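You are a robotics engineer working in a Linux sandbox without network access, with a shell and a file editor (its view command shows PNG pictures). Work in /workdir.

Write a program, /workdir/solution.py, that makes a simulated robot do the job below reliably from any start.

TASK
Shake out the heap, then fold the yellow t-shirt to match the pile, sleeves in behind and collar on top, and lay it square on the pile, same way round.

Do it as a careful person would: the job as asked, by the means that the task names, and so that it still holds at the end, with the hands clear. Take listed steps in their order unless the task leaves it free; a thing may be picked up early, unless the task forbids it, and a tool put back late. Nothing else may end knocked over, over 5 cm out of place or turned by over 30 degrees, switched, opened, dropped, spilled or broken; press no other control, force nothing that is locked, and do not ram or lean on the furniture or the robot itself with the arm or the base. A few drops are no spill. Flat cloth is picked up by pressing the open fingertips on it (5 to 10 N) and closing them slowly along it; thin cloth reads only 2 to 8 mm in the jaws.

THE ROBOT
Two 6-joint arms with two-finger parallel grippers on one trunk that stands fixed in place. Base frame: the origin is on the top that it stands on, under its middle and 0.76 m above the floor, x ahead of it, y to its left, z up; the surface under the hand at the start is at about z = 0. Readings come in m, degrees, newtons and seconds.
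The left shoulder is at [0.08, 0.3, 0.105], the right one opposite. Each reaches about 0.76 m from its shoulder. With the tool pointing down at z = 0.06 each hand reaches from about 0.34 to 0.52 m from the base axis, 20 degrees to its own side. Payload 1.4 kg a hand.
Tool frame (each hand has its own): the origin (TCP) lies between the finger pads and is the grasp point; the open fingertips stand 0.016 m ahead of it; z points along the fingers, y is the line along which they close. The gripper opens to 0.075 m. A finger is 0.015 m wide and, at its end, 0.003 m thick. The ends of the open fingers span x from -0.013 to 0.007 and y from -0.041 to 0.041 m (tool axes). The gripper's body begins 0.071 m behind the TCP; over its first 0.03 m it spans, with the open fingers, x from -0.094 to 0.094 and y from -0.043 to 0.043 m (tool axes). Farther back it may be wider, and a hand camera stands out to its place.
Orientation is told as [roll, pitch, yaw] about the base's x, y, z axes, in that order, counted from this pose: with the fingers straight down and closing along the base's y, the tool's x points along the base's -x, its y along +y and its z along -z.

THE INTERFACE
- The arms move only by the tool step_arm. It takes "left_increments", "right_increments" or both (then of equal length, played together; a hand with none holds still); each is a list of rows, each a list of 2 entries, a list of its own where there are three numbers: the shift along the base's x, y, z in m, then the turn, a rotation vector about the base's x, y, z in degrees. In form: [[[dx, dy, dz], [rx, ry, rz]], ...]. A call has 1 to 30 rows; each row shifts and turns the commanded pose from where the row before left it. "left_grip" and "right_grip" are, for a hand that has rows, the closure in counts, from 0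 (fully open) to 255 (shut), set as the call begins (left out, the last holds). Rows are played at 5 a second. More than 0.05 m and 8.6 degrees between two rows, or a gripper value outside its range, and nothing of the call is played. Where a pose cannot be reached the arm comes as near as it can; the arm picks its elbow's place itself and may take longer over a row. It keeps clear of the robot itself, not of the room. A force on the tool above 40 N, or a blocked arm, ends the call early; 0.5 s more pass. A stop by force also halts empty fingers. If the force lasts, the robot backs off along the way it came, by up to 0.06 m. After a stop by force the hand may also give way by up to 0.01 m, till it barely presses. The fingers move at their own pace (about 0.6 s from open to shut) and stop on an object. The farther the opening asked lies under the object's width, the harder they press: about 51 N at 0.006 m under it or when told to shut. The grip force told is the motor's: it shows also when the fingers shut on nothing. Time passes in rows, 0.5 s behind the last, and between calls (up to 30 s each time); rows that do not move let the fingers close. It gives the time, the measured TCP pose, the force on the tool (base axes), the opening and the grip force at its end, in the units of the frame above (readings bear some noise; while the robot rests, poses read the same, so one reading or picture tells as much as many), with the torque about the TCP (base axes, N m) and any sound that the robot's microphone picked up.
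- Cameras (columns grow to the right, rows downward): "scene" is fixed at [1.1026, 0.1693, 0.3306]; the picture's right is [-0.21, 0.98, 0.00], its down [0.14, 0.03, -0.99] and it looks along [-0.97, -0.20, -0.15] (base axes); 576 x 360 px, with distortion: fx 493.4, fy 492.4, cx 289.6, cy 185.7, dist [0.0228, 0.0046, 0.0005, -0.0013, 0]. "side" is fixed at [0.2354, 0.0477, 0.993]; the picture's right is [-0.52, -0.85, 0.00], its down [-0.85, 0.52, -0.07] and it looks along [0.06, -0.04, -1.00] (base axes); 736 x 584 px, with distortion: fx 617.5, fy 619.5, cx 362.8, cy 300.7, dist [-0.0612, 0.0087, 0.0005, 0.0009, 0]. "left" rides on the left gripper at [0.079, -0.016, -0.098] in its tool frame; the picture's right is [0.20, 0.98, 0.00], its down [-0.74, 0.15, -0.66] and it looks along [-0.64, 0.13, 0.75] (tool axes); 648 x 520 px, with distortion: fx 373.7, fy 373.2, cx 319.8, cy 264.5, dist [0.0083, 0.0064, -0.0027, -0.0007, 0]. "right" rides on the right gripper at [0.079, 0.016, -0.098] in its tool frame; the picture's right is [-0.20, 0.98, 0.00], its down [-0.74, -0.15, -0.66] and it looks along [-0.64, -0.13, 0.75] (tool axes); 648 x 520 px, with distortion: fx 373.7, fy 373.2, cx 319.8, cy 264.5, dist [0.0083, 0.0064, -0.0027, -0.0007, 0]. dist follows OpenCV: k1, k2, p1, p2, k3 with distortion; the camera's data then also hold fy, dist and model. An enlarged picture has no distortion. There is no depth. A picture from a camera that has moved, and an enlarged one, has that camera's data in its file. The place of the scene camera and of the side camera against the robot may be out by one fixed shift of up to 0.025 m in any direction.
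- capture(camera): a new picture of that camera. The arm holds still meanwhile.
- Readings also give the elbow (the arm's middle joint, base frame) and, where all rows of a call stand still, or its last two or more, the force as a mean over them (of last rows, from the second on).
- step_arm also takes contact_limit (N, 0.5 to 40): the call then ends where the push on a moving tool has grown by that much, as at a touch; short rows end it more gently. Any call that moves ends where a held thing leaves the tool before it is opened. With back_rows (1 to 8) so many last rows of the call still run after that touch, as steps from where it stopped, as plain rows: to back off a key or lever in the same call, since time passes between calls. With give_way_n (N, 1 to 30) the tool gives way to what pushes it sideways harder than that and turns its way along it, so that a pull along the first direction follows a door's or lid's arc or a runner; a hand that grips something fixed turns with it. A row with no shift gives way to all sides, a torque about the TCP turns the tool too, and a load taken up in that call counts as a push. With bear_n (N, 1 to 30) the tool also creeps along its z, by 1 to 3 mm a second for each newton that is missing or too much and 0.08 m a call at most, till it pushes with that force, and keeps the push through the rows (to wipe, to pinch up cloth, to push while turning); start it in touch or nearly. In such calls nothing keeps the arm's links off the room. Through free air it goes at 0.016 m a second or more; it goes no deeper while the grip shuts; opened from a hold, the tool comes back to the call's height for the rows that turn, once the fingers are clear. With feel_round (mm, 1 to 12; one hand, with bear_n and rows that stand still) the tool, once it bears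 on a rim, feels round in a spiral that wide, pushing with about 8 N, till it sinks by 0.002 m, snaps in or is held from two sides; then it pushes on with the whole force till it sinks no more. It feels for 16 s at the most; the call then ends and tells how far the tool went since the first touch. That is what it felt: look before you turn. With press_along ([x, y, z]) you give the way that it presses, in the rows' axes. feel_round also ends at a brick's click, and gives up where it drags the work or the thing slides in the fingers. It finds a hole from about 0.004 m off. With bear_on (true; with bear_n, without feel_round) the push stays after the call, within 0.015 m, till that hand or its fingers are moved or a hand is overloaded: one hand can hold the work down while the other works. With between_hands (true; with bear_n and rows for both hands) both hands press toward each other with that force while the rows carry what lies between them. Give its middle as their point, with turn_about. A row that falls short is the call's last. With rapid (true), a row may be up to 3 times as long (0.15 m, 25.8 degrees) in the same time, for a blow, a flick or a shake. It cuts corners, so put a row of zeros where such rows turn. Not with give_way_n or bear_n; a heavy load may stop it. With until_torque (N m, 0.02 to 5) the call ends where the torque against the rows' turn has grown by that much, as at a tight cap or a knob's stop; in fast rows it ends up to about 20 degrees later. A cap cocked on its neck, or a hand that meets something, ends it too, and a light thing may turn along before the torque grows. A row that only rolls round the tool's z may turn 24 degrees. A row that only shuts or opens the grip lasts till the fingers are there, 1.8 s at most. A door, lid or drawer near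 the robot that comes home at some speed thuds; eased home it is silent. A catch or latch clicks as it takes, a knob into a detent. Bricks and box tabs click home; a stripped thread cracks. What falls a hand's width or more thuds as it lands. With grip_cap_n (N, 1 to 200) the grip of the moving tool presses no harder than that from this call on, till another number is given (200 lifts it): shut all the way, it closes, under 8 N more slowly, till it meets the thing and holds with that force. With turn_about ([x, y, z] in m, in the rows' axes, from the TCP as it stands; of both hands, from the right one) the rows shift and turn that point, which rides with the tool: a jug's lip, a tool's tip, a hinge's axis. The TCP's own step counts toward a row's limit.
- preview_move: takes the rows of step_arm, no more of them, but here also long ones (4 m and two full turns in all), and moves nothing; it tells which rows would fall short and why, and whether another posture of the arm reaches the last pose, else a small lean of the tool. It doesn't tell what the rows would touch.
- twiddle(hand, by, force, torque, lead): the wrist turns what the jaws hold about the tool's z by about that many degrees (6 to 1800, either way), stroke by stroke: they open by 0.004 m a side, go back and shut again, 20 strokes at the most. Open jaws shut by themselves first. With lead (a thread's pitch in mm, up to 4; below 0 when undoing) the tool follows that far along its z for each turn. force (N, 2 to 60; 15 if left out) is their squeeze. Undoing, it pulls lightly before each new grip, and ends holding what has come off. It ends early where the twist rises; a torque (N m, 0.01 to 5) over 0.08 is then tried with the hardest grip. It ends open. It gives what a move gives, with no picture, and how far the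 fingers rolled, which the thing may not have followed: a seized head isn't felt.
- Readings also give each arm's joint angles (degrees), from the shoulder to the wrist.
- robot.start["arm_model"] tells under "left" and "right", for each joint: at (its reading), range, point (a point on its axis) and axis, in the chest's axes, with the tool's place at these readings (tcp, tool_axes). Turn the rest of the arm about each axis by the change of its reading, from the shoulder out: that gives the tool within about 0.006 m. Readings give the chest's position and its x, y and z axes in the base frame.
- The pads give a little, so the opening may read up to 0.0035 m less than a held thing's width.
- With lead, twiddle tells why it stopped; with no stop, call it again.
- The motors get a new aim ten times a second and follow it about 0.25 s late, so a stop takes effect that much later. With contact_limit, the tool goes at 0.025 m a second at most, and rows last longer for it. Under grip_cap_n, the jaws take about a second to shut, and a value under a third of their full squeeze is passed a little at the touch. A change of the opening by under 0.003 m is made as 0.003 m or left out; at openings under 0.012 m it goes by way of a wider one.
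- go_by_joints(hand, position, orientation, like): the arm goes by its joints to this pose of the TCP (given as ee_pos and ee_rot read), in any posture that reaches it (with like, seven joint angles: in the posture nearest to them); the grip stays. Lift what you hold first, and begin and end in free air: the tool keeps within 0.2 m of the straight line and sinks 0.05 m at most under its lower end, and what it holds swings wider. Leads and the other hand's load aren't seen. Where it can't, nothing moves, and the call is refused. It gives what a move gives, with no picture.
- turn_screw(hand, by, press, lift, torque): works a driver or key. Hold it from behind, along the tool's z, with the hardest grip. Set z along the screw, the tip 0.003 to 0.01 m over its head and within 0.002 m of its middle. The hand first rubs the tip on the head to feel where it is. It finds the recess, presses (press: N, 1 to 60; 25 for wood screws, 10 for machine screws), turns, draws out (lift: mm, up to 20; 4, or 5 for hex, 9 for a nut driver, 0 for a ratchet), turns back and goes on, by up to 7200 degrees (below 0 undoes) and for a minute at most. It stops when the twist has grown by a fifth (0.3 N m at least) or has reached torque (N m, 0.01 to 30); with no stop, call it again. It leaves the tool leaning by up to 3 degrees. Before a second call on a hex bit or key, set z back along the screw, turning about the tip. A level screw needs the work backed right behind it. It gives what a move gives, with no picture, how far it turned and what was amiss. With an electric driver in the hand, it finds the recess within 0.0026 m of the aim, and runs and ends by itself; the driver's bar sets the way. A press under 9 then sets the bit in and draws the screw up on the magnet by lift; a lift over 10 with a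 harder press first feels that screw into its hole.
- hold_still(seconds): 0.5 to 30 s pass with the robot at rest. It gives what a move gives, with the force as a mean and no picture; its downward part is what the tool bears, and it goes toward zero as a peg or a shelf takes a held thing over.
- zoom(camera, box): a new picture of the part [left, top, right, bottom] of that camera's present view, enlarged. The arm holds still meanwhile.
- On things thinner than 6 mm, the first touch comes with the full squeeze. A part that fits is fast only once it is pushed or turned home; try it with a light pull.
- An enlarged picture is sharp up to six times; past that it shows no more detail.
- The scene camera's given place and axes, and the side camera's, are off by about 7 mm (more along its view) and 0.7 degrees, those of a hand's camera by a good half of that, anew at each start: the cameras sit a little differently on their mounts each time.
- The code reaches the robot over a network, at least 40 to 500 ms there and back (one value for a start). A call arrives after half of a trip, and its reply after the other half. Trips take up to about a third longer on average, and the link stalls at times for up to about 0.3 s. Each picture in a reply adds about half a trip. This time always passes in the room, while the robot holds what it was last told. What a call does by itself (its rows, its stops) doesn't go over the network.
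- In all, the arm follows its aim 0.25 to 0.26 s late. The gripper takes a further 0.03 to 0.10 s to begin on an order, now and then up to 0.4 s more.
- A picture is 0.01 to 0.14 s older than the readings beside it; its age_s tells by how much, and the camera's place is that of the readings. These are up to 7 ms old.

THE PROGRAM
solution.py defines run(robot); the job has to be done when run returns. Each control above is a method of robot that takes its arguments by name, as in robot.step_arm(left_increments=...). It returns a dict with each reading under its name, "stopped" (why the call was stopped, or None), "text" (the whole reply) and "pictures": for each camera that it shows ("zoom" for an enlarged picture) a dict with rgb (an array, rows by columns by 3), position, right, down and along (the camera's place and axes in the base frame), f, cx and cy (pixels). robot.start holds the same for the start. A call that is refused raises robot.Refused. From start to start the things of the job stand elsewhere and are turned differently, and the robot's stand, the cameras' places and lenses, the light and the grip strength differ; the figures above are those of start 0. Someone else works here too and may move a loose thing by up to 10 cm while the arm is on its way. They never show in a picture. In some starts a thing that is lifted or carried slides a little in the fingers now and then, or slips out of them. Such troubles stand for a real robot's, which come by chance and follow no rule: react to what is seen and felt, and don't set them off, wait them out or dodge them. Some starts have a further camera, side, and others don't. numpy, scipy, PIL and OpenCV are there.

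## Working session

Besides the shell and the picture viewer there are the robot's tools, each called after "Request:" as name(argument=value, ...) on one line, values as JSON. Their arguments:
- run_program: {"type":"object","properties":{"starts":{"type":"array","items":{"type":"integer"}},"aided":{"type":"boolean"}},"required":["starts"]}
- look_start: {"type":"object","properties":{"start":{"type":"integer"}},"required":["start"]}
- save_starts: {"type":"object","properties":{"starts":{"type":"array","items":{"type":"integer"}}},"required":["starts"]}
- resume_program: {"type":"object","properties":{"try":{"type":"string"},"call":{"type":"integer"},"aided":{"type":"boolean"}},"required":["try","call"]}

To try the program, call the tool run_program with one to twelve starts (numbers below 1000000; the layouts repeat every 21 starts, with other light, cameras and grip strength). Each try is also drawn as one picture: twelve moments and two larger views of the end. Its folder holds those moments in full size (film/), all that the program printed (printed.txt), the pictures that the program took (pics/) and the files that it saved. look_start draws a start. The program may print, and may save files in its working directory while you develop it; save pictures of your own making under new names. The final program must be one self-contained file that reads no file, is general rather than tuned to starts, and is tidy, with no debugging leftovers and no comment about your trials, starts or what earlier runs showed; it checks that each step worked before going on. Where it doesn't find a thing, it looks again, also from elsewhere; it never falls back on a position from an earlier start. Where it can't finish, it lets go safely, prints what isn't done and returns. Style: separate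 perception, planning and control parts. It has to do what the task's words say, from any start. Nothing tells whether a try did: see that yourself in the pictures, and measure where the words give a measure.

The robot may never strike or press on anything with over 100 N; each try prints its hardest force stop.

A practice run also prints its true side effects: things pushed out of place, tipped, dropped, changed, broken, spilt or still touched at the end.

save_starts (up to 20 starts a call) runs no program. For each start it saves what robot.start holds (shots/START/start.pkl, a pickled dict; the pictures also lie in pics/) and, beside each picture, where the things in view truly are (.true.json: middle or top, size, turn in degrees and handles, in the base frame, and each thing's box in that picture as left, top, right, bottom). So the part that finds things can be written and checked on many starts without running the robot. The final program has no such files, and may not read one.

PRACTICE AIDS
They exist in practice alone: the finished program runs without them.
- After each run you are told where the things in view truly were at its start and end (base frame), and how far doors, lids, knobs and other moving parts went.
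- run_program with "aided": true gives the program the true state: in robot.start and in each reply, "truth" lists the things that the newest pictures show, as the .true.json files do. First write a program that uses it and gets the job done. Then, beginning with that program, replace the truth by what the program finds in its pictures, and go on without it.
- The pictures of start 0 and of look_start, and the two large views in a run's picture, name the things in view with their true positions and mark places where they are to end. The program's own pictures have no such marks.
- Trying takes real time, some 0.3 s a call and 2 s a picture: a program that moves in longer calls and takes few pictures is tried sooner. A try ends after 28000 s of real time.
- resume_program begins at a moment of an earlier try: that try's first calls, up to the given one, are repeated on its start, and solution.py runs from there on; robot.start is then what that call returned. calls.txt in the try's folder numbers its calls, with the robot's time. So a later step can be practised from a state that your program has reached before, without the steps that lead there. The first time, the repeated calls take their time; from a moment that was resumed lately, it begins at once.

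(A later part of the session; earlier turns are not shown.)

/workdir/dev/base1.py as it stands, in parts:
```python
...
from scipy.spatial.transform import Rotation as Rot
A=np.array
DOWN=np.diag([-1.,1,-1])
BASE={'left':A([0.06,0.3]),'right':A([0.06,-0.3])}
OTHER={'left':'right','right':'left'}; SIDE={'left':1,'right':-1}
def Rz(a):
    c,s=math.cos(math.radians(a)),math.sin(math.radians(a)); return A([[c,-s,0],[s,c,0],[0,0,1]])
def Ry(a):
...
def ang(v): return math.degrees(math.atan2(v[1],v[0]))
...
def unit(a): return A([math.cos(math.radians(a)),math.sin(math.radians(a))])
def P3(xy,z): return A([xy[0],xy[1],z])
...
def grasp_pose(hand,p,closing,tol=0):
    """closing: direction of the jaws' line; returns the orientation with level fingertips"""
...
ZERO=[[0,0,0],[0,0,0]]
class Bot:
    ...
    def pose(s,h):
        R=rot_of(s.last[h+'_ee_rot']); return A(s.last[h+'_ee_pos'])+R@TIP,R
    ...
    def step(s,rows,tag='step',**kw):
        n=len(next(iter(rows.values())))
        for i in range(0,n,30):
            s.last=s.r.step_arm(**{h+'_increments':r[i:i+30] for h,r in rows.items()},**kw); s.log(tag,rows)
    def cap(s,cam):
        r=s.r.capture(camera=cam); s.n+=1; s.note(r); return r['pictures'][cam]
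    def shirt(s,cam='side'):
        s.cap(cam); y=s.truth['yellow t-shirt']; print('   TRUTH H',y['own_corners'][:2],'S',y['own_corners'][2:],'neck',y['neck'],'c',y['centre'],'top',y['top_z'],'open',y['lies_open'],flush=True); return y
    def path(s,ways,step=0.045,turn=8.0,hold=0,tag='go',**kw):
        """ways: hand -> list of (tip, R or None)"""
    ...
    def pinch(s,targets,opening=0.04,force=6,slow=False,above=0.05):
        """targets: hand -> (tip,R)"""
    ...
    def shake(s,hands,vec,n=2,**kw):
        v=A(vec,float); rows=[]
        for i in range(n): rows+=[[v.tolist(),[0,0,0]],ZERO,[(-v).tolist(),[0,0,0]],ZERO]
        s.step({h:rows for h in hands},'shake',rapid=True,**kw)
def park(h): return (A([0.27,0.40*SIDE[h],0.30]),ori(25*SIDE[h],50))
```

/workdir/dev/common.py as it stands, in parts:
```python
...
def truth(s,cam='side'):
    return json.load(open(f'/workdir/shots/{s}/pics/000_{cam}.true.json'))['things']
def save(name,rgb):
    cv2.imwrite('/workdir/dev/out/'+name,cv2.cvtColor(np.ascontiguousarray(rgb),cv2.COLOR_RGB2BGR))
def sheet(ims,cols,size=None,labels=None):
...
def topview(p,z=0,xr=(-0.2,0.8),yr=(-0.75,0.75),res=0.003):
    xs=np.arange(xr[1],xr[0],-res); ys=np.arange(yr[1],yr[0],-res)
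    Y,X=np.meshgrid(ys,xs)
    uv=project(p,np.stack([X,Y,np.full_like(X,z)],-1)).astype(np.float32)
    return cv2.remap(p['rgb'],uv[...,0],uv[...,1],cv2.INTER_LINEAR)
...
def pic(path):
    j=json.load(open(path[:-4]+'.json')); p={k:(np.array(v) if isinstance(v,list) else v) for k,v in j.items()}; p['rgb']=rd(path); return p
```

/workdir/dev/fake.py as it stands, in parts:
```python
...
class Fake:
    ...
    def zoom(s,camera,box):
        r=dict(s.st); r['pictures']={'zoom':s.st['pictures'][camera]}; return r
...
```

View /workdir/dev/out/a.png

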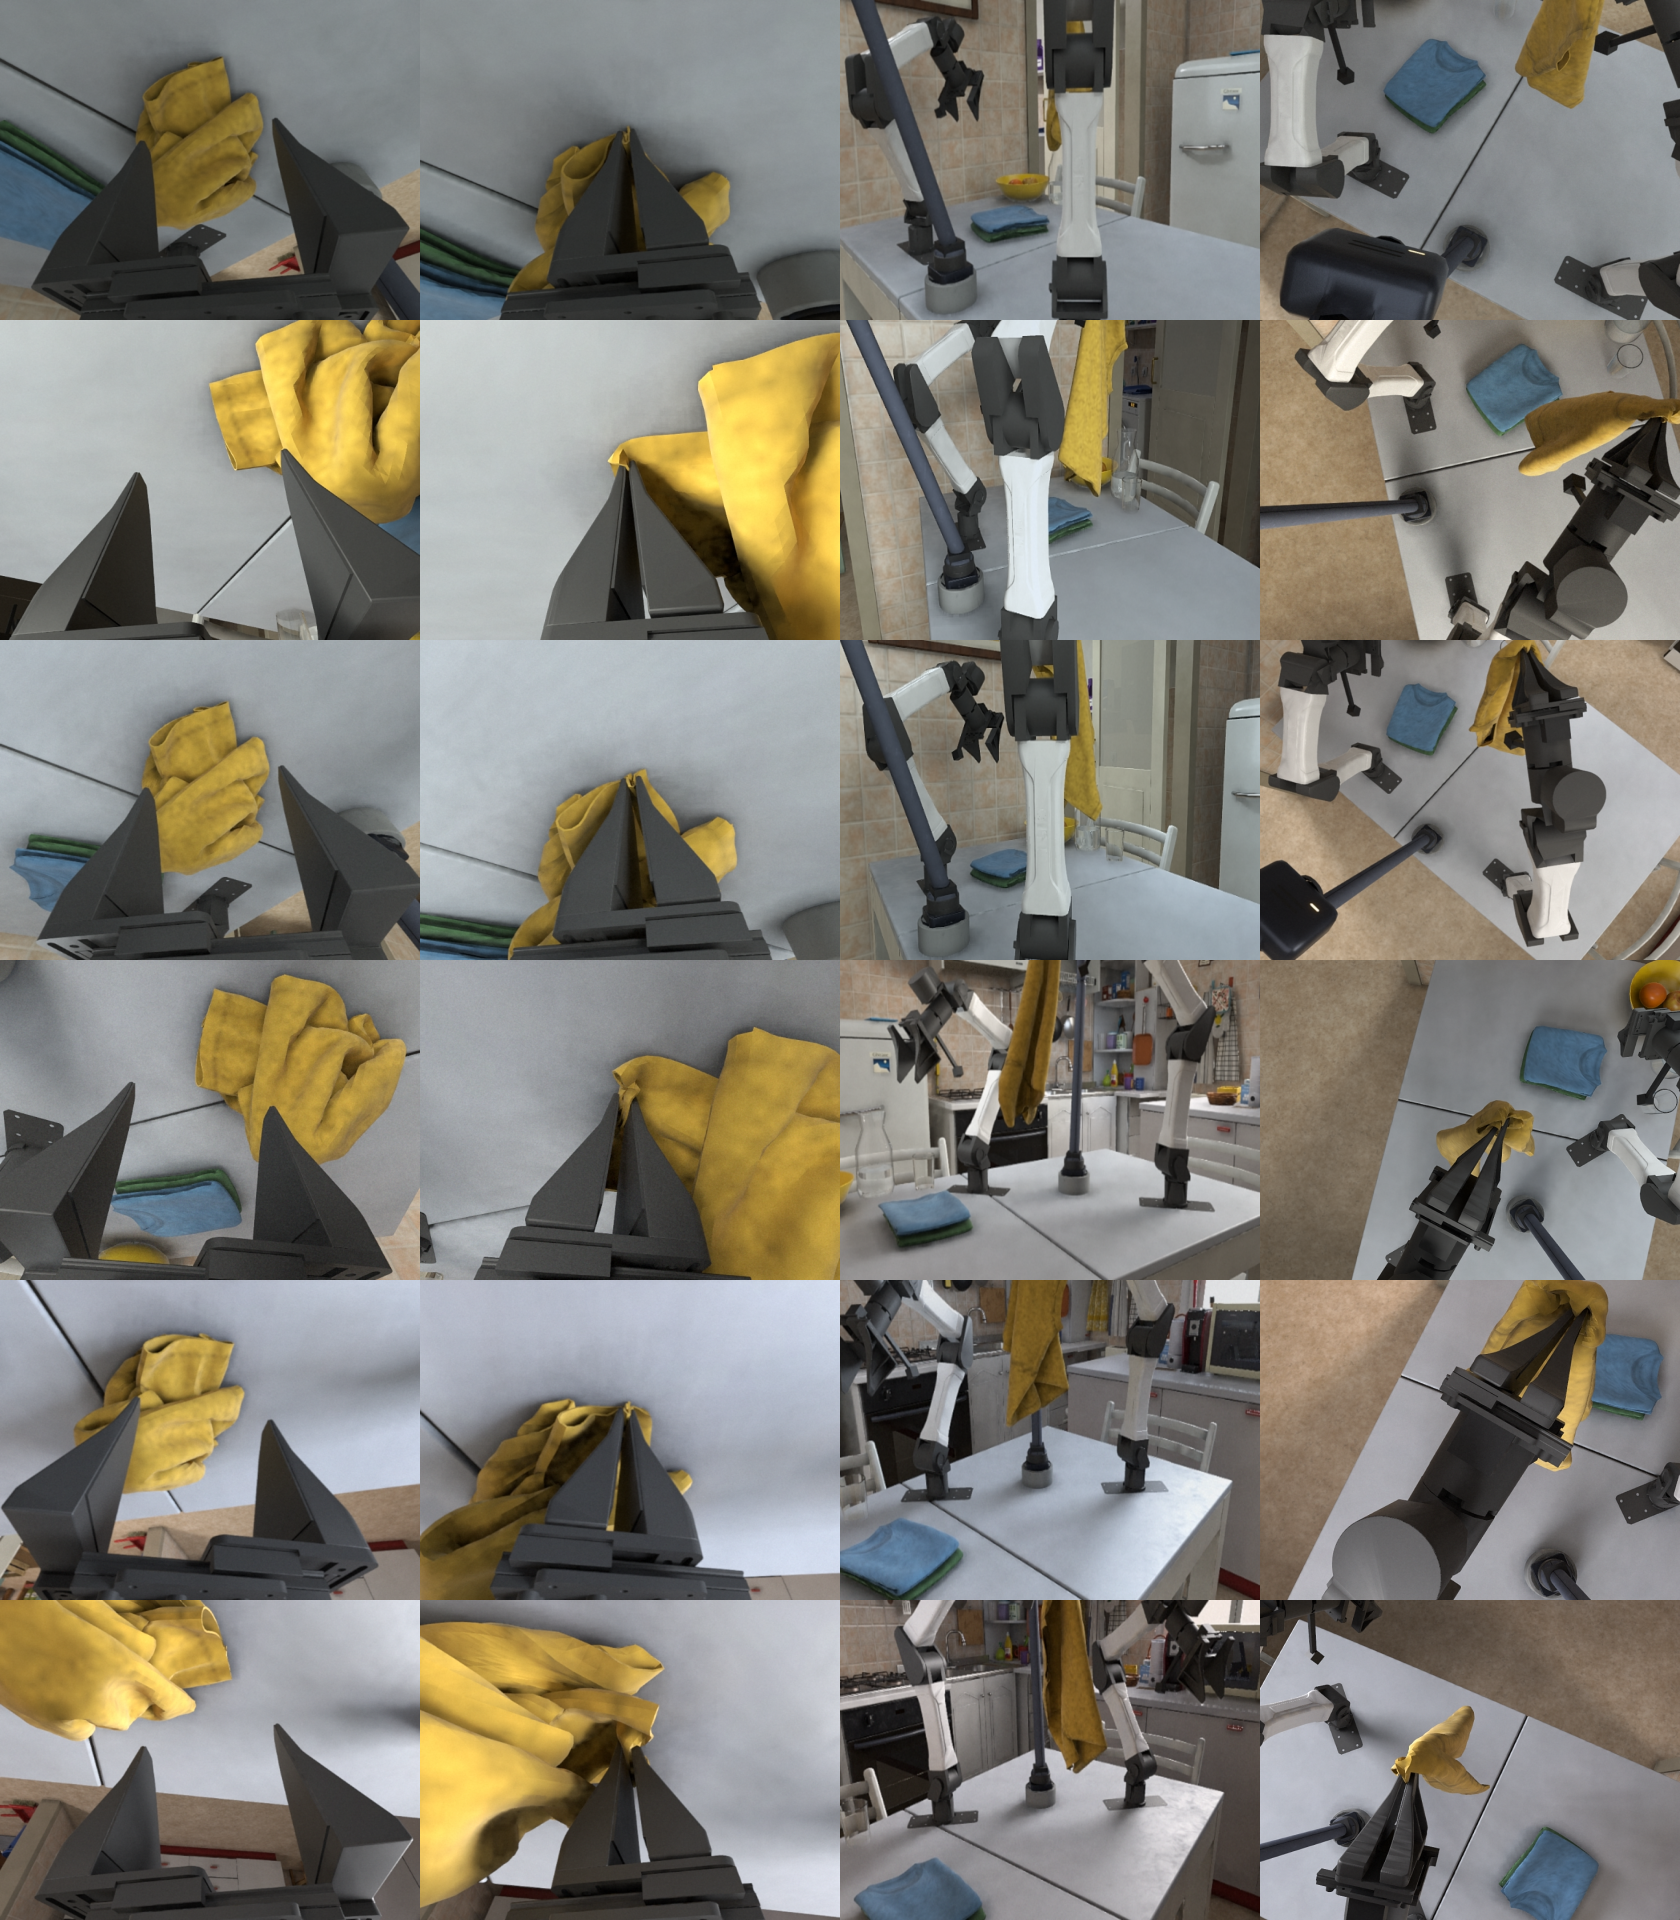

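```bash
cd /workdir; python3 - <<'EOF'
s=open('dev/base1.py').read()
s=s.replace("A=np.array\n","A=np.array\nimport builtins\ndef print(*a,**k):\n    k.pop('flush',0)\n    with open('log.txt','a') as f: builtins.print(*a,file=f,**k)\n",1)
open('dev/base1.py','w').write(s)
EOF
cat dev/base1.py > solution.py; cat >> solution.py <<'EOF'
def run(robot):
    b=Bot(robot)
    y=b.truth['yellow t-shirt']; c=A(y['centre']); S=A(y['own_corners'][2])
    famB=b.truth['folded blue t-shirt']['centre'][1]>0
    var=round(c[0]*1000)%3
    axis=ang(S[:2]-c[:2])+22
    h='right' if famB else 'left'; o=OTHER[h]
    p=P3(S[:2]+0.008*unit(axis+100),0.0)
    R=grasp_pose(h,p,axis+90,tol=20)
    b.path({h:[(P3(b.pose(h)[0],0.2),None),(P3(p,0.13),R)],o:[(P3(b.pose(o)[0],0.2),None),park(o)]})
    b.pinch({h:(p,R)},opening=0.04)
    far,near=(A([0.33,0.10]),A([0.33,-0.38])) if famB else (A([0.45,-0.12]),A([0.14,0.19]))
    top=P3(far,0.55) if famB else A([0.36,-0.03,0.55])
    b.path({h:[(P3(p,0.10),R),(P3((p+top)/2,0.35),None),(top,None)]},tag='lift')
    b.shake([h],[0,0,-0.1],n=1)
    b.shirt('scene')
    b.path({h:[(P3(far+(near-far)*0.05,0.44),None),(P3(near,0.03),None)]},tag='lay')
    y=b.shirt('side')
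    S2=A(y['own_corners'][3]); cc=A(y['centre'])
    q=P3(S2,0); R2=grasp_pose(o,q,ang(S2[:2]-cc[:2])+90,tol=45)
    b.path({o:[(P3(q,0.15),R2)]})
    b.cap(o)
    b.pinch({o:(q,R2)},opening=0.04)
    span=0.42
    mid=A([0.33,-0.1]) if famB else A([0.33,0.02])
    def two(m,z,sp=span): return {k:(P3(m+A([0,SIDE[k]*sp/2]),z),None) for k in BASE}
    def path2(l,**kw): b.path({k:[w[k] for w in l] for k in BASE},**kw)
    b.path({o:[(P3(q,0.08),R2)],h:[(P3(near,0.08),None)]})
    path2([two(mid,0.3,0.36),two(mid,0.47,span)],tag='lift2')
    b.shirt('scene'); 
    b.shake(list(BASE),[0.1,0,-0.06],n=2)
    b.shirt('scene')
    x0,x1=(0.52,0.17) if var!=1 else (0.15,0.5)
    if not famB: x0,x1=0.45,0.14
    path2([two(A([x0,mid[1]]),0.42),two(A([x0+(x1-x0)*0.05,mid[1]]),0.32),two(A([x1,mid[1]]),0.02)],tag='lay2')
    b.shirt('side')
    b.step({k:[ZERO]*2 for k in BASE},'open',left_grip=100,right_grip=100)
    b.path({k:[(P3(b.pose(k)[0],0.12),None),park(k)] for k in BASE})
    y=b.shirt('side')
    pc=robot.start['pictures']['side']
    d=A(y['own_corners'])-pc['position']; uv=np.c_[d@pc['right'],d@pc['down']]/(d@pc['along'])[:,None]*pc['f']+[pc['cx'],pc['cy']]
    lo=np.maximum(uv.min(0)-40,0); hi=np.minimum(uv.max(0)+40,[735,583])
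    robot.zoom(camera='side',box=[int(v) for v in (*lo,*hi)])
    b.cap('scene')
EOF
cd dev; rm -f log.txt; python3 fake.py 2 4 5 6 10 19 0 17 20 13; grep -E "===|grasp|!!|Error" log.txt| cut -c1-200
```

```text
=== start 2
=== start 4
=== start 5
=== start 6
=== start 10
=== start 19
=== start 0
=== start 17
=== start 20
=== start 13
   grasp pose right [ 0.261 -0.02   0.   ] heading 141 tilt 0
   grasp pose left [0.139 0.129 0.   ] heading -44 tilt 0
   !! unreachable left [0.15 0.11 0.42] 2.8883373345141763
   !! unreachable right [ 0.15 -0.31  0.42] -75.17095321825164
   !! unreachable right [ 0.23  -0.31   0.442] -6.838372873189741
   !! unreachable right [ 0.21  -0.31   0.437] -24.894123535998943
   !! unreachable right [ 0.19  -0.31   0.431] -43.772360022585474
   !! unreachable right [ 0.17  -0.31   0.426] -55.5723722289745
   !! unreachable right [ 0.15 -0.31  0.42] -71.82258772838759
   !! unreachable right [ 0.167 -0.31   0.32 ] -25.61756600295439
   !! unreachable right [ 0.151 -0.31   0.415] -70.87521225416572
   !! unreachable right [ 0.152 -0.31   0.41 ] -75.05177860190932
   !! unreachable left [0.152 0.11  0.406] 1.7193094473152826
   !! unreachable right [ 0.152 -0.31   0.406] -79.31518147671895
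   !! unreachable left [0.153 0.11  0.401] 1.2680408780861683
   !! unreachable right [ 0.153 -0.31   0.401] -78.92564537925463
   !! unreachable left [0.154 0.11  0.396] 0.8430685291901057
   !! unreachable right [ 0.154 -0.31   0.396] -77.9104693940406
   !! unreachable left [0.155 0.11  0.391] -0.9479356034632076
   !! unreachable right [ 0.155 -0.31   0.391] -76.8998894266058
   !! unreachable left [0.156 0.11  0.387] -1.3819614896767405
   !! unreachable right [ 0.156 -0.31   0.387] -75.89380877653133
   !! unreachable left [0.157 0.11  0.382] -3.148704022642164
   !! unreachable right [ 0.157 -0.31   0.382] -85.99518947774632
   !! unreachable left [0.158 0.11  0.377] -3.594163770343954
   !! unreachable right [ 0.158 -0.31   0.377] -87.22625113540096
   !! unreachable left [0.158 0.11  0.372] -4.01167262290781
   !! unreachable right [ 0.158 -0.31   0.372] -88.49588216827823
   !! unreachable left [0.159 0.11  0.368] -5.793192815863733
   !! unreachable right [ 0.159 -0.31   0.368] -90.047674058685
   !! unreachable left [0.16  0.11  0.363] -6.223821261030338
   !! unreachable right [ 0.16  -0.31   0.363] -91.35408887044329
   !! unreachable left [0.161 0.11  0.358] -7.9777172107353636
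   !! unreachable right [ 0.161 -0.31   0.358] -90.79193705153779
   !! unreachable left [0.162 0.11  0.353] -8.425265598831487
   !! unreachable right [ 0.162 -0.31   0.353] -89.86980790796301
   !! unreachable left [0.162 0.11  0.349] -8.841894730692331
   !! unreachable right [ 0.162 -0.31   0.349] -88.94653164198678
   !! unreachable left [0.163 0.11  0.344] -10.614982895052009
   !! unreachable right [ 0.163 -0.31   0.344] -88.02120367933782
   !! unreachable right [ 0.164 -0.31   0.339] -87.09291297795195
   !! unreachable right [ 0.165 -0.31   0.334] -86.16073591729304
   !! unreachable right [ 0.166 -0.31   0.33 ] -85.22373050734376
   !! unreachable right [ 0.167 -0.31   0.325] -84.2809310763243
   !! unreachable right [ 0.167 -0.31   0.32 ] -25.61756600295439
   !! unreachable right [ 0.201 -0.31   0.29 ] -6.610183317043862
   grasp pose right [ 0.235 -0.061  0.   ] heading 126 tilt 0
   grasp pose left [0.157 0.115 0.   ] heading -59 tilt 0
   grasp pose right [ 0.272 -0.049  0.   ] heading 133 tilt 0
   grasp pose left [0.172 0.115 0.   ] heading -52 tilt 0
   !! unreachable left [0.15 0.11 0.42] 2.8883373345141763
   !! unreachable right [ 0.15 -0.31  0.42] -75.17095321825164
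   !! unreachable right [ 0.23  -0.31   0.442] -6.838372873189741
   !! unreachable right [ 0.21  -0.31   0.437] -24.894123535998943
   !! unreachable right [ 0.19  -0.31   0.431] -43.772360022585474
   !! unreachable right [ 0.17  -0.31   0.426] -55.5723722289745
   !! unreachable right [ 0.15 -0.31  0.42] -71.82258772838759
   !! unreachable right [ 0.167 -0.31   0.32 ] -25.61756600295439
   !! unreachable right [ 0.151 -0.31   0.415] -70.87521225416572
   !! unreachable right [ 0.152 -0.31   0.41 ] -75.05177860190932
   !! unreachable left [0.152 0.11  0.406] 1.7193094473152826
   !! unreachable right [ 0.152 -0.31   0.406] -79.31518147671895
   !! unreachable left [0.153 0.11  0.401] 1.2680408780861683
   !! unreachable right [ 0.153 -0.31   0.401] -78.92564537925463
   !! unreachable left [0.154 0.11  0.396] 0.8430685291901057
   !! unreachable right [ 0.154 -0.31   0.396] -77.9104693940406
   !! unreachable left [0.155 0.11  0.391] -0.9479356034632076
   !! unreachable right [ 0.155 -0.31   0.391] -76.8998894266058
   !! unreachable left [0.156 0.11  0.387] -1.3819614896767405
   !! unreachable right [ 0.156 -0.31   0.387] -75.89380877653133
   !! unreachable left [0.157 0.11  0.382] -3.148704022642164
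   !! unreachable right [ 0.157 -0.31   0.382] -85.99518947774632
   !! unreachable left [0.158 0.11  0.377] -3.594163770343954
   !! unreachable right [ 0.158 -0.31   0.377] -87.22625113540096
   !! unreachable left [0.158 0.11  0.372] -4.01167262290781
   !! unreachable right [ 0.158 -0.31   0.372] -88.49588216827823
   !! unreachable left [0.159 0.11  0.368] -5.793192815863733
   !! unreachable right [ 0.159 -0.31   0.368] -90.047674058685
   !! unreachable left [0.16  0.11  0.363] -6.223821261030338
   !! unreachable right [ 0.16  -0.31   0.363] -91.35408887044329
   !! unreachable left [0.161 0.11  0.358] -7.9777172107353636
   !! unreachable right [ 0.161 -0.31   0.358] -90.79193705153779
   !! unreachable left [0.162 0.11  0.353] -8.425265598831487
   !! unreachable right [ 0.162 -0.31   0.353] -89.86980790796301
   !! unreachable left [0.162 0.11  0.349] -8.841894730692331
   !! unreachable right [ 0.162 -0.31   0.349] -88.94653164198678
   !! unreachable left [0.163 0.11  0.344] -10.614982895052009
   !! unreachable right [ 0.163 -0.31   0.344] -88.02120367933782
   !! unreachable right [ 0.164 -0.31   0.339] -87.09291297795195
   !! unreachable right [ 0.165 -0.31   0.334] -86.16073591729304
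   !! unreachable right [ 0.166 -0.31   0.33 ] -85.22373050734376
   !! unreachable right [ 0.167 -0.31   0.325] -84.2809310763243
   !! unreachable right [ 0.167 -0.31   0.32 ] -25.61756600295439
   !! unreachable right [ 0.201 -0.31   0.29 ] -6.610183317043862
   grasp pose right [ 0.275 -0.008  0.   ] heading -23 tilt 0
   grasp pose left [0.117 0.102 0.   ] heading -28 tilt 0
   !! unreachable left [0.185 0.234 0.217] 2.9209401832590487
   grasp pose right [ 0.231 -0.006  0.   ] heading 149 tilt 0
   grasp pose left [0.091 0.127 0.   ] heading -37 tilt 0
   !! unreachable left [0.198 0.291 0.24 ] 1.2815796942068687
   !! unreachable left [0.18  0.263 0.225] -1.9663127382045786
   !! unreachable left [0.163 0.236 0.21 ] -2.0153996307799815
   !! unreachable left [0.145 0.209 0.195] 1.9918993214106848
   grasp pose right [ 0.279 -0.044  0.   ] heading 138 tilt 0
   grasp pose left [0.166 0.111 0.   ] heading -47 tilt 0
   grasp pose left [0.213 0.02  0.   ] heading 8 tilt 0
   grasp pose right [0.405 0.008 0.   ] heading 3 tilt 2
   grasp pose left [0.234 0.006 0.   ] heading 17 tilt 0
   grasp pose right [0.426 0.02  0.   ] heading 11 tilt 8
   grasp pose left [0.149 0.    0.   ] heading -15 tilt 0
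   grasp pose right [ 0.321 -0.088  0.   ] heading -20 tilt 0
   grasp pose left [ 0.147 -0.001  0.   ] heading -156 tilt 0
   grasp pose right [0.335 0.04  0.   ] heading 19 tilt 0
```

```bash
cd /workdir; sed -i 's/(0.15,0.5)/(0.27,0.58)/' solution.py
```

```text
(no output)
```

Request:
run_program(starts=[2,4,5,6,19,0,17,20], aided=true)

```text
start 2: the program ran to its end; ended at 53 s after 27 calls; force stops 1, the hardest at 40 N; side effects: none; picture: runs/005_start2/film.png
truly, at the start (base frame, m): yellow t-shirt middle [0.205, 0.066, 0.033], its own corners (two of the hem, then the upper outer ends) [[0.131, 0.049, 0.002], [0.182, 0.064, 0.001], [0.257, -0.027, 0.001], [0.139, 0.129, 0.001]], the middle of its top edge [0.284, 0.045, 0.003], 19% lying open; folded blue t-shirt middle [0.339, 0.272, 0.031], turned -100.0 degrees; folded green t-shirt middle [0.336, 0.259, 0.01], turned -102.0 degrees; glass middle [0.635, 0.228, 0.045], turned -174.0 degrees; water carafe middle [0.66, 0.378, 0.105], turned 180.0 degrees; orange middle [0.57, 0.563, 0.038], turned -177.0 degrees; fruit bowl middle [0.605, 0.553, 0.036], turned -180.0 degrees; apple middle [0.642, 0.554, 0.037], turned -179.0 degrees
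truly, at the end (base frame, m): yellow t-shirt middle [0.488, -0.112, 0.011], its own corners (two of the hem, then the upper outer ends) [[0.314, 0.021, 0.004], [0.343, -0.293, 0.007], [0.543, -0.301, 0.009], [0.495, 0.128, 0.019]], the middle of its top edge [0.486, -0.104, 0.006], 59% lying open; folded blue t-shirt middle [0.339, 0.272, 0.031], turned -100.0 degrees; folded green t-shirt middle [0.336, 0.259, 0.01], turned -102.0 degrees

start 4: the program ran to its end; ended at 52 s after 26 calls; force stops 0; side effects: none; picture: runs/005_start4/film.png
truly, at the start (base frame, m): yellow t-shirt middle [0.204, 0.036, 0.033], its own corners (two of the hem, then the upper outer ends) [[0.127, 0.039, 0.002], [0.181, 0.04, 0.001], [0.229, -0.067, 0.001], [0.157, 0.115, 0.001]], the middle of its top edge [0.274, -0.005, 0.003], 19% lying open; folded blue t-shirt middle [0.324, 0.264, 0.031], turned -67.0 degrees; folded green t-shirt middle [0.326, 0.256, 0.01], turned -70.0 degrees; glass middle [0.616, 0.263, 0.045], turned -170.0 degrees; water carafe middle [0.66, 0.378, 0.105], turned 180.0 degrees; orange middle [0.57, 0.563, 0.038], turned -177.0 degrees; fruit bowl middle [0.605, 0.553, 0.036], turned -180.0 degrees; apple middle [0.642, 0.554, 0.037], turned -179.0 degrees
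truly, at the end (base frame, m): yellow t-shirt middle [0.319, -0.101, 0.008], its own corners (two of the hem, then the upper outer ends) [[0.504, 0.045, 0.004], [0.512, -0.246, 0.01], [0.257, -0.317, 0.017], [0.232, 0.123, 0.006]], the middle of its top edge [0.192, -0.092, 0.002], 72% lying open; folded blue t-shirt middle [0.324, 0.264, 0.031], turned -67.0 degrees; folded green t-shirt middle [0.326, 0.256, 0.01], turned -70.0 degrees; orange middle [0.57, 0.563, 0.038], turned -177.0 degrees

start 5: the program ran to its end; ended at 55 s after 27 calls; force stops 1, the hardest at 40 N; side effects: none; picture: runs/005_start5/film.png
truly, at the start (base frame, m): yellow t-shirt middle [0.229, 0.043, 0.033], its own corners (two of the hem, then the upper outer ends) [[0.153, 0.037, 0.002], [0.206, 0.045, 0.001], [0.267, -0.055, 0.001], [0.172, 0.115, 0.001]], the middle of its top edge [0.304, 0.012, 0.003], 18% lying open; folded blue t-shirt middle [0.299, 0.301, 0.031], turned -70.0 degrees; folded green t-shirt middle [0.301, 0.296, 0.01], turned -73.0 degrees; water carafe middle [0.66, 0.378, 0.105], turned 180.0 degrees; glass middle [0.657, 0.221, 0.045], turned -178.0 degrees; orange middle [0.57, 0.563, 0.038], turned -177.0 degrees; fruit bowl middle [0.605, 0.553, 0.036], turned -180.0 degrees; apple middle [0.642, 0.554, 0.037], turned -179.0 degrees
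truly, at the end (base frame, m): yellow t-shirt middle [0.492, -0.126, 0.011], its own corners (two of the hem, then the upper outer ends) [[0.314, -0.001, 0.004], [0.355, -0.305, 0.002], [0.582, -0.318, 0.014], [0.495, 0.103, 0.013]], the middle of its top edge [0.487, -0.114, 0.005], 56% lying open; folded blue t-shirt middle [0.299, 0.301, 0.031], turned -70.0 degrees; folded green t-shirt middle [0.301, 0.296, 0.01], turned -73.0 degrees; orange middle [0.57, 0.563, 0.038], turned -177.0 degrees

start 6: the program ran to its end; ended at 52 s after 26 calls; force stops 0; side effects: none; picture: runs/005_start6/film.png
truly, at the start (base frame, m): yellow t-shirt middle [0.198, 0.059, 0.033], its own corners (two of the hem, then the upper outer ends) [[0.131, 0.022, 0.002], [0.176, 0.05, 0.001], [0.273, -0.016, 0.001], [0.117, 0.102, 0.001]], the middle of its top edge [0.279, 0.061, 0.003], 19% lying open; folded blue t-shirt middle [0.307, 0.287, 0.031], turned -88.0 degrees; folded green t-shirt middle [0.307, 0.279, 0.01], turned -90.0 degrees; glass middle [0.631, 0.273, 0.045], turned 171.0 degrees; water carafe middle [0.66, 0.378, 0.105], turned 180.0 degrees; orange middle [0.57, 0.563, 0.038], turned -177.0 degrees; fruit bowl middle [0.605, 0.553, 0.036], turned -180.0 degrees
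truly, at the end (base frame, m): yellow t-shirt middle [0.275, -0.121, 0.006], its own corners (two of the hem, then the upper outer ends) [[0.483, 0.018, 0.002], [0.448, -0.3, 0.011], [0.15, -0.333, 0.01], [0.215, 0.119, 0.007]], the middle of its top edge [0.287, -0.125, 0.006], 71% lying open; folded blue t-shirt middle [0.307, 0.287, 0.031], turned -88.0 degrees; folded green t-shirt middle [0.307, 0.279, 0.01], turned -90.0 degrees

start 19: the program ran to its end; ended at 53 s after 26 calls; force stops 0; side effects: none; picture: runs/005_start19/film.png
truly, at the start (base frame, m): yellow t-shirt middle [0.228, 0.044, 0.033], its own corners (two of the hem, then the upper outer ends) [[0.153, 0.031, 0.002], [0.205, 0.043, 0.001], [0.275, -0.051, 0.001], [0.166, 0.111, 0.001]], the middle of its top edge [0.306, 0.019, 0.003], 19% lying open; folded blue t-shirt middle [0.338, 0.268, 0.031], turned -95.0 degrees; folded green t-shirt middle [0.336, 0.255, 0.01], turned -97.0 degrees; glass middle [0.609, 0.256, 0.045], turned 162.0 degrees; water carafe middle [0.66, 0.378, 0.105], turned 180.0 degrees; orange middle [0.57, 0.563, 0.038], turned -177.0 degrees; fruit bowl middle [0.605, 0.553, 0.036], turned -180.0 degrees; apple middle [0.642, 0.554, 0.037], turned -179.0 degrees
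truly, at the end (base frame, m): yellow t-shirt middle [0.304, -0.13, 0.007], its own corners (two of the hem, then the upper outer ends) [[0.508, 0.01, 0.011], [0.48, -0.298, 0.002], [0.233, -0.331, 0.019], [0.249, 0.118, 0.016]], the middle of its top edge [0.17, -0.123, 0.002], 74% lying open; folded blue t-shirt middle [0.338, 0.268, 0.031], turned -95.0 degrees; folded green t-shirt middle [0.336, 0.255, 0.01], turned -97.0 degrees; orange middle [0.57, 0.563, 0.038], turned -177.0 degrees

start 0: the program ran to its end; ended at 53 s after 26 calls; force stops 0; side effects: none; picture: runs/005_start0/film.png
truly, at the start (base frame, m): yellow t-shirt middle [0.313, 0.003, 0.033], its own corners (two of the hem, then the upper outer ends) [[0.352, 0.069, 0.002], [0.328, 0.021, 0.001], [0.21, 0.028, 0.001], [0.405, 0.008, 0.001]], the middle of its top edge [0.245, -0.041, 0.003], 19% lying open; folded blue t-shirt middle [0.313, -0.337, 0.031], turned 136.0 degrees; folded green t-shirt middle [0.307, -0.33, 0.01], turned 133.0 degrees; orange middle [0.349, -0.659, 0.038], turned 48.0 degrees; glass middle [0.074, -0.478, 0.045], turned 34.0 degrees; water carafe middle [0.154, -0.593, 0.105], turned 45.0 degrees; fruit bowl middle [0.317, -0.677, 0.036], turned 45.0 degrees; apple middle [0.291, -0.704, 0.037], turned 46.0 degrees
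truly, at the end (base frame, m): yellow t-shirt middle [0.222, 0.02, 0.009], its own corners (two of the hem, then the upper outer ends) [[0.426, -0.087, 0.002], [0.37, 0.208, 0.01], [0.2, 0.216, 0.003], [0.14, -0.228, 0.022]], the middle of its top edge [0.232, 0.001, 0.006], 65% lying open; folded blue t-shirt middle [0.313, -0.337, 0.031], turned 136.0 degrees; folded green t-shirt middle [0.307, -0.33, 0.01], turned 133.0 degrees; water carafe middle [0.154, -0.593, 0.105], turned 45.0 degrees; glass middle [0.074, -0.478, 0.045], turned 34.0 degrees; orange middle [0.349, -0.659, 0.038], turned 48.0 degrees; fruit bowl middle [0.317, -0.677, 0.036], turned 45.0 degrees; apple middle [0.291, -0.704, 0.037], turned 46.0 degrees

start 17: the program ran to its end; ended at 42 s after 26 calls; force stops 0; side effects: none; picture: runs/005_start17/film.png
truly, at the start (base frame, m): yellow t-shirt middle [0.336, 0.003, 0.033], its own corners (two of the hem, then the upper outer ends) [[0.365, 0.073, 0.002], [0.347, 0.023, 0.001], [0.23, 0.013, 0.001], [0.426, 0.02, 0.001]], the middle of its top edge [0.274, -0.05, 0.003], 19% lying open; folded blue t-shirt middle [0.359, -0.322, 0.031], turned 149.0 degrees; folded green t-shirt middle [0.356, -0.322, 0.01], turned 146.0 degrees; glass middle [0.164, -0.49, 0.045], turned 48.0 degrees
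truly, at the end (base frame, m): yellow t-shirt middle [0.241, 0.028, 0.007], its own corners (two of the hem, then the upper outer ends) [[0.453, -0.086, 0.004], [0.398, 0.216, 0.003], [0.183, 0.233, 0.007], [0.155, -0.223, 0.011]], the middle of its top edge [0.252, 0.009, 0.009], 70% lying open; glass middle [0.164, -0.49, 0.045], turned 48.0 degrees; water carafe middle [0.225, -0.593, 0.105], turned 45.0 degrees; folded blue t-shirt middle [0.359, -0.322, 0.031], turned 149.0 degrees; folded green t-shirt middle [0.356, -0.322, 0.01], turned 146.0 degrees; orange middle [0.419, -0.659, 0.038], turned 48.0 degrees; fruit bowl middle [0.387, -0.677, 0.036], turned 45.0 degrees; apple middle [0.362, -0.704, 0.037], turned 46.0 degrees

start 20: the program ran to its end; ended at 50 s after 26 calls; force stops 0; side effects: none; picture: runs/005_start20/film.png
truly, at the start (base frame, m): yellow t-shirt middle [0.235, -0.056, 0.033], its own corners (two of the hem, then the upper outer ends) [[0.296, -0.011, 0.002], [0.255, -0.045, 0.001], [0.15, 0.008, 0.001], [0.321, -0.088, 0.001]], the middle of its top edge [0.155, -0.069, 0.003], 19% lying open; folded blue t-shirt middle [0.325, -0.264, 0.031], turned 134.0 degrees; folded green t-shirt middle [0.319, -0.256, 0.01], turned 131.0 degrees; orange middle [0.349, -0.659, 0.038], turned 48.0 degrees; glass middle [0.087, -0.5, 0.045], turned 72.0 degrees; water carafe middle [0.154, -0.593, 0.105], turned 45.0 degrees; fruit bowl middle [0.317, -0.677, 0.036], turned 45.0 degrees; apple middle [0.291, -0.704, 0.037], turned 46.0 degrees
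truly, at the end (base frame, m): yellow t-shirt middle [0.225, -0.001, 0.011], its own corners (two of the hem, then the upper outer ends) [[0.374, -0.112, 0.008], [0.354, 0.168, 0.008], [0.234, 0.208, 0.001], [0.182, -0.237, 0.001]], the middle of its top edge [0.233, 0.006, 0.006], 55% lying open; folded blue t-shirt middle [0.325, -0.264, 0.031], turned 134.0 degrees; water carafe middle [0.154, -0.593, 0.105], turned 45.0 degrees; folded green t-shirt middle [0.319, -0.256, 0.01], turned 131.0 degrees; glass middle [0.087, -0.5, 0.045], turned 72.0 degrees; orange middle [0.349, -0.659, 0.038], turned 48.0 degrees; fruit bowl middle [0.317, -0.677, 0.036], turned 45.0 degrees; apple middle [0.291, -0.704, 0.037], turned 46.0 degrees
```

```bash
cd /workdir/dev; python3 -c "
from common import *
import glob
ims=[];ims2=[]
for s in (2,4,5,6,19,0,17,20):
    R=f'/workdir/runs/005_start{s}/pics/'
    f=sorted(glob.glob(R+'*side.png'))
    ims+=[topview(pic(x),xr=(0,0.7),yr=(-0.45,0.35),res=0.0016) for x in (f[1],f[3])]
save('a.png',sheet(ims,4))
"; grep -E "TRUTH|lay|shut" ../runs/005_start19/log.txt | cut -c1-220; grep -iE "force|stop" ../runs/005_start2/log.txt | cut -c1-400
```

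```text
[4] shut     t=10.6 wall=90  | r [0.284, -0.038, 0.002] [-1.6, 0.6, 138.6] F [-0.9, 0.3, 8.0] w 0.0044 
   TRUTH H [[0.348, 0.028, 0.102], [0.386, 0.084, 0.253]] S [[0.312, 0.096, 0.538], [0.301, 0.142, 0.124]] neck [0.245, 0.084, 0.358] c [0.322, 0.106, 0.319] top 0.556 open 0.11
[8] lay      t=21.8 wall=230  | r [0.33, -0.376, 0.03] [0.5, 0.5, -15.6] F [-6.3, 2.1, -2.1] w 0.0042 
   TRUTH H [[0.373, -0.075, 0.002], [0.353, -0.145, 0.001]] S [[0.337, -0.376, 0.033], [0.354, 0.041, 0.008]] neck [0.269, -0.191, 0.004] c [0.346, -0.165, 0.016] top 0.051 open 0.35
[14] shut     t=35.5 wall=402  | l [0.359, 0.039, 0.001] [2.2, -0.1, -92.4] F [0.5, -0.9, 7.5] w 0.0024 
   TRUTH H [[0.345, 0.003, 0.164], [0.344, -0.288, 0.187]] S [[0.326, -0.313, 0.476], [0.316, 0.112, 0.477]] neck [0.307, -0.115, 0.398] c [0.335, -0.126, 0.378] top 0.5 open 0.16
   TRUTH H [[0.268, 0.005, 0.173], [0.283, -0.294, 0.199]] S [[0.331, -0.313, 0.484], [0.316, 0.116, 0.481]] neck [0.288, -0.116, 0.41] c [0.318, -0.127, 0.383] top 0.504 open 0.24
[20] lay2     t=46.7 wall=502  | l [0.206, 0.108, 0.053] [2.5, -4.6, -56.5] F [2.1, -1.0, 1.5] w 0.0024 | r [0.215, -0.309, 0.058] [0.1, -5.8, -4.5] F [4.4, -0.6, 2.2] w 0.0042 ["right hand out of reach, approached as fa
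   TRUTH H [[0.508, 0.01, 0.011], [0.48, -0.298, 0.002]] S [[0.221, -0.309, 0.06], [0.203, 0.107, 0.06]] neck [0.171, -0.123, 0.002] c [0.3, -0.13, 0.014] top 0.074 open 0.72
   TRUTH H [[0.508, 0.01, 0.011], [0.48, -0.298, 0.002]] S [[0.233, -0.331, 0.019], [0.249, 0.118, 0.016]] neck [0.17, -0.123, 0.002] c [0.304, -0.13, 0.007] top 0.042 open 0.74
[21] lay2     t=46.0 wall=497 stopped in row 12 (right hand): the force on the tool passed its limit at 40 N (the readings are from after the stop); the commanded pose is now the measured one | l [0.488, 0.109, 0.121] [-0.9, -29.0, -26.6] F [1.5, -2.0, 1.4] w 0.002 | r [0.508, -0.314, 0.128] [-179.1, -81.7, 177.1] F [2.5, 0.6, -2.1] w 0.0031 ['stops so far: 1, the hardest at 40 N', 'stopped in row
[23] open     t=47.5 wall=513  | l [0.49, 0.109, 0.122] [-0.7, -29.2, -26.5] F [-2.5, 1.1, -1.0] w 0.0449 | r [0.508, -0.312, 0.128] [-179.3, -81.7, 177.3] F [0.8, -0.6, -0.3] w 0.0452 ['stops so far: 1, the hardest at 40 N']
[24] go       t=52.5 wall=522  | l [0.272, 0.401, 0.299] [0.2, -50.0, 25.1] F [-1.4, 1.2, -4.0] w 0.0449 | r [0.269, -0.399, 0.301] [-0.1, -50.0, -24.7] F [0.7, -1.0, 1.6] w 0.0452 ['stops so far: 1, the hardest at 40 N']
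```

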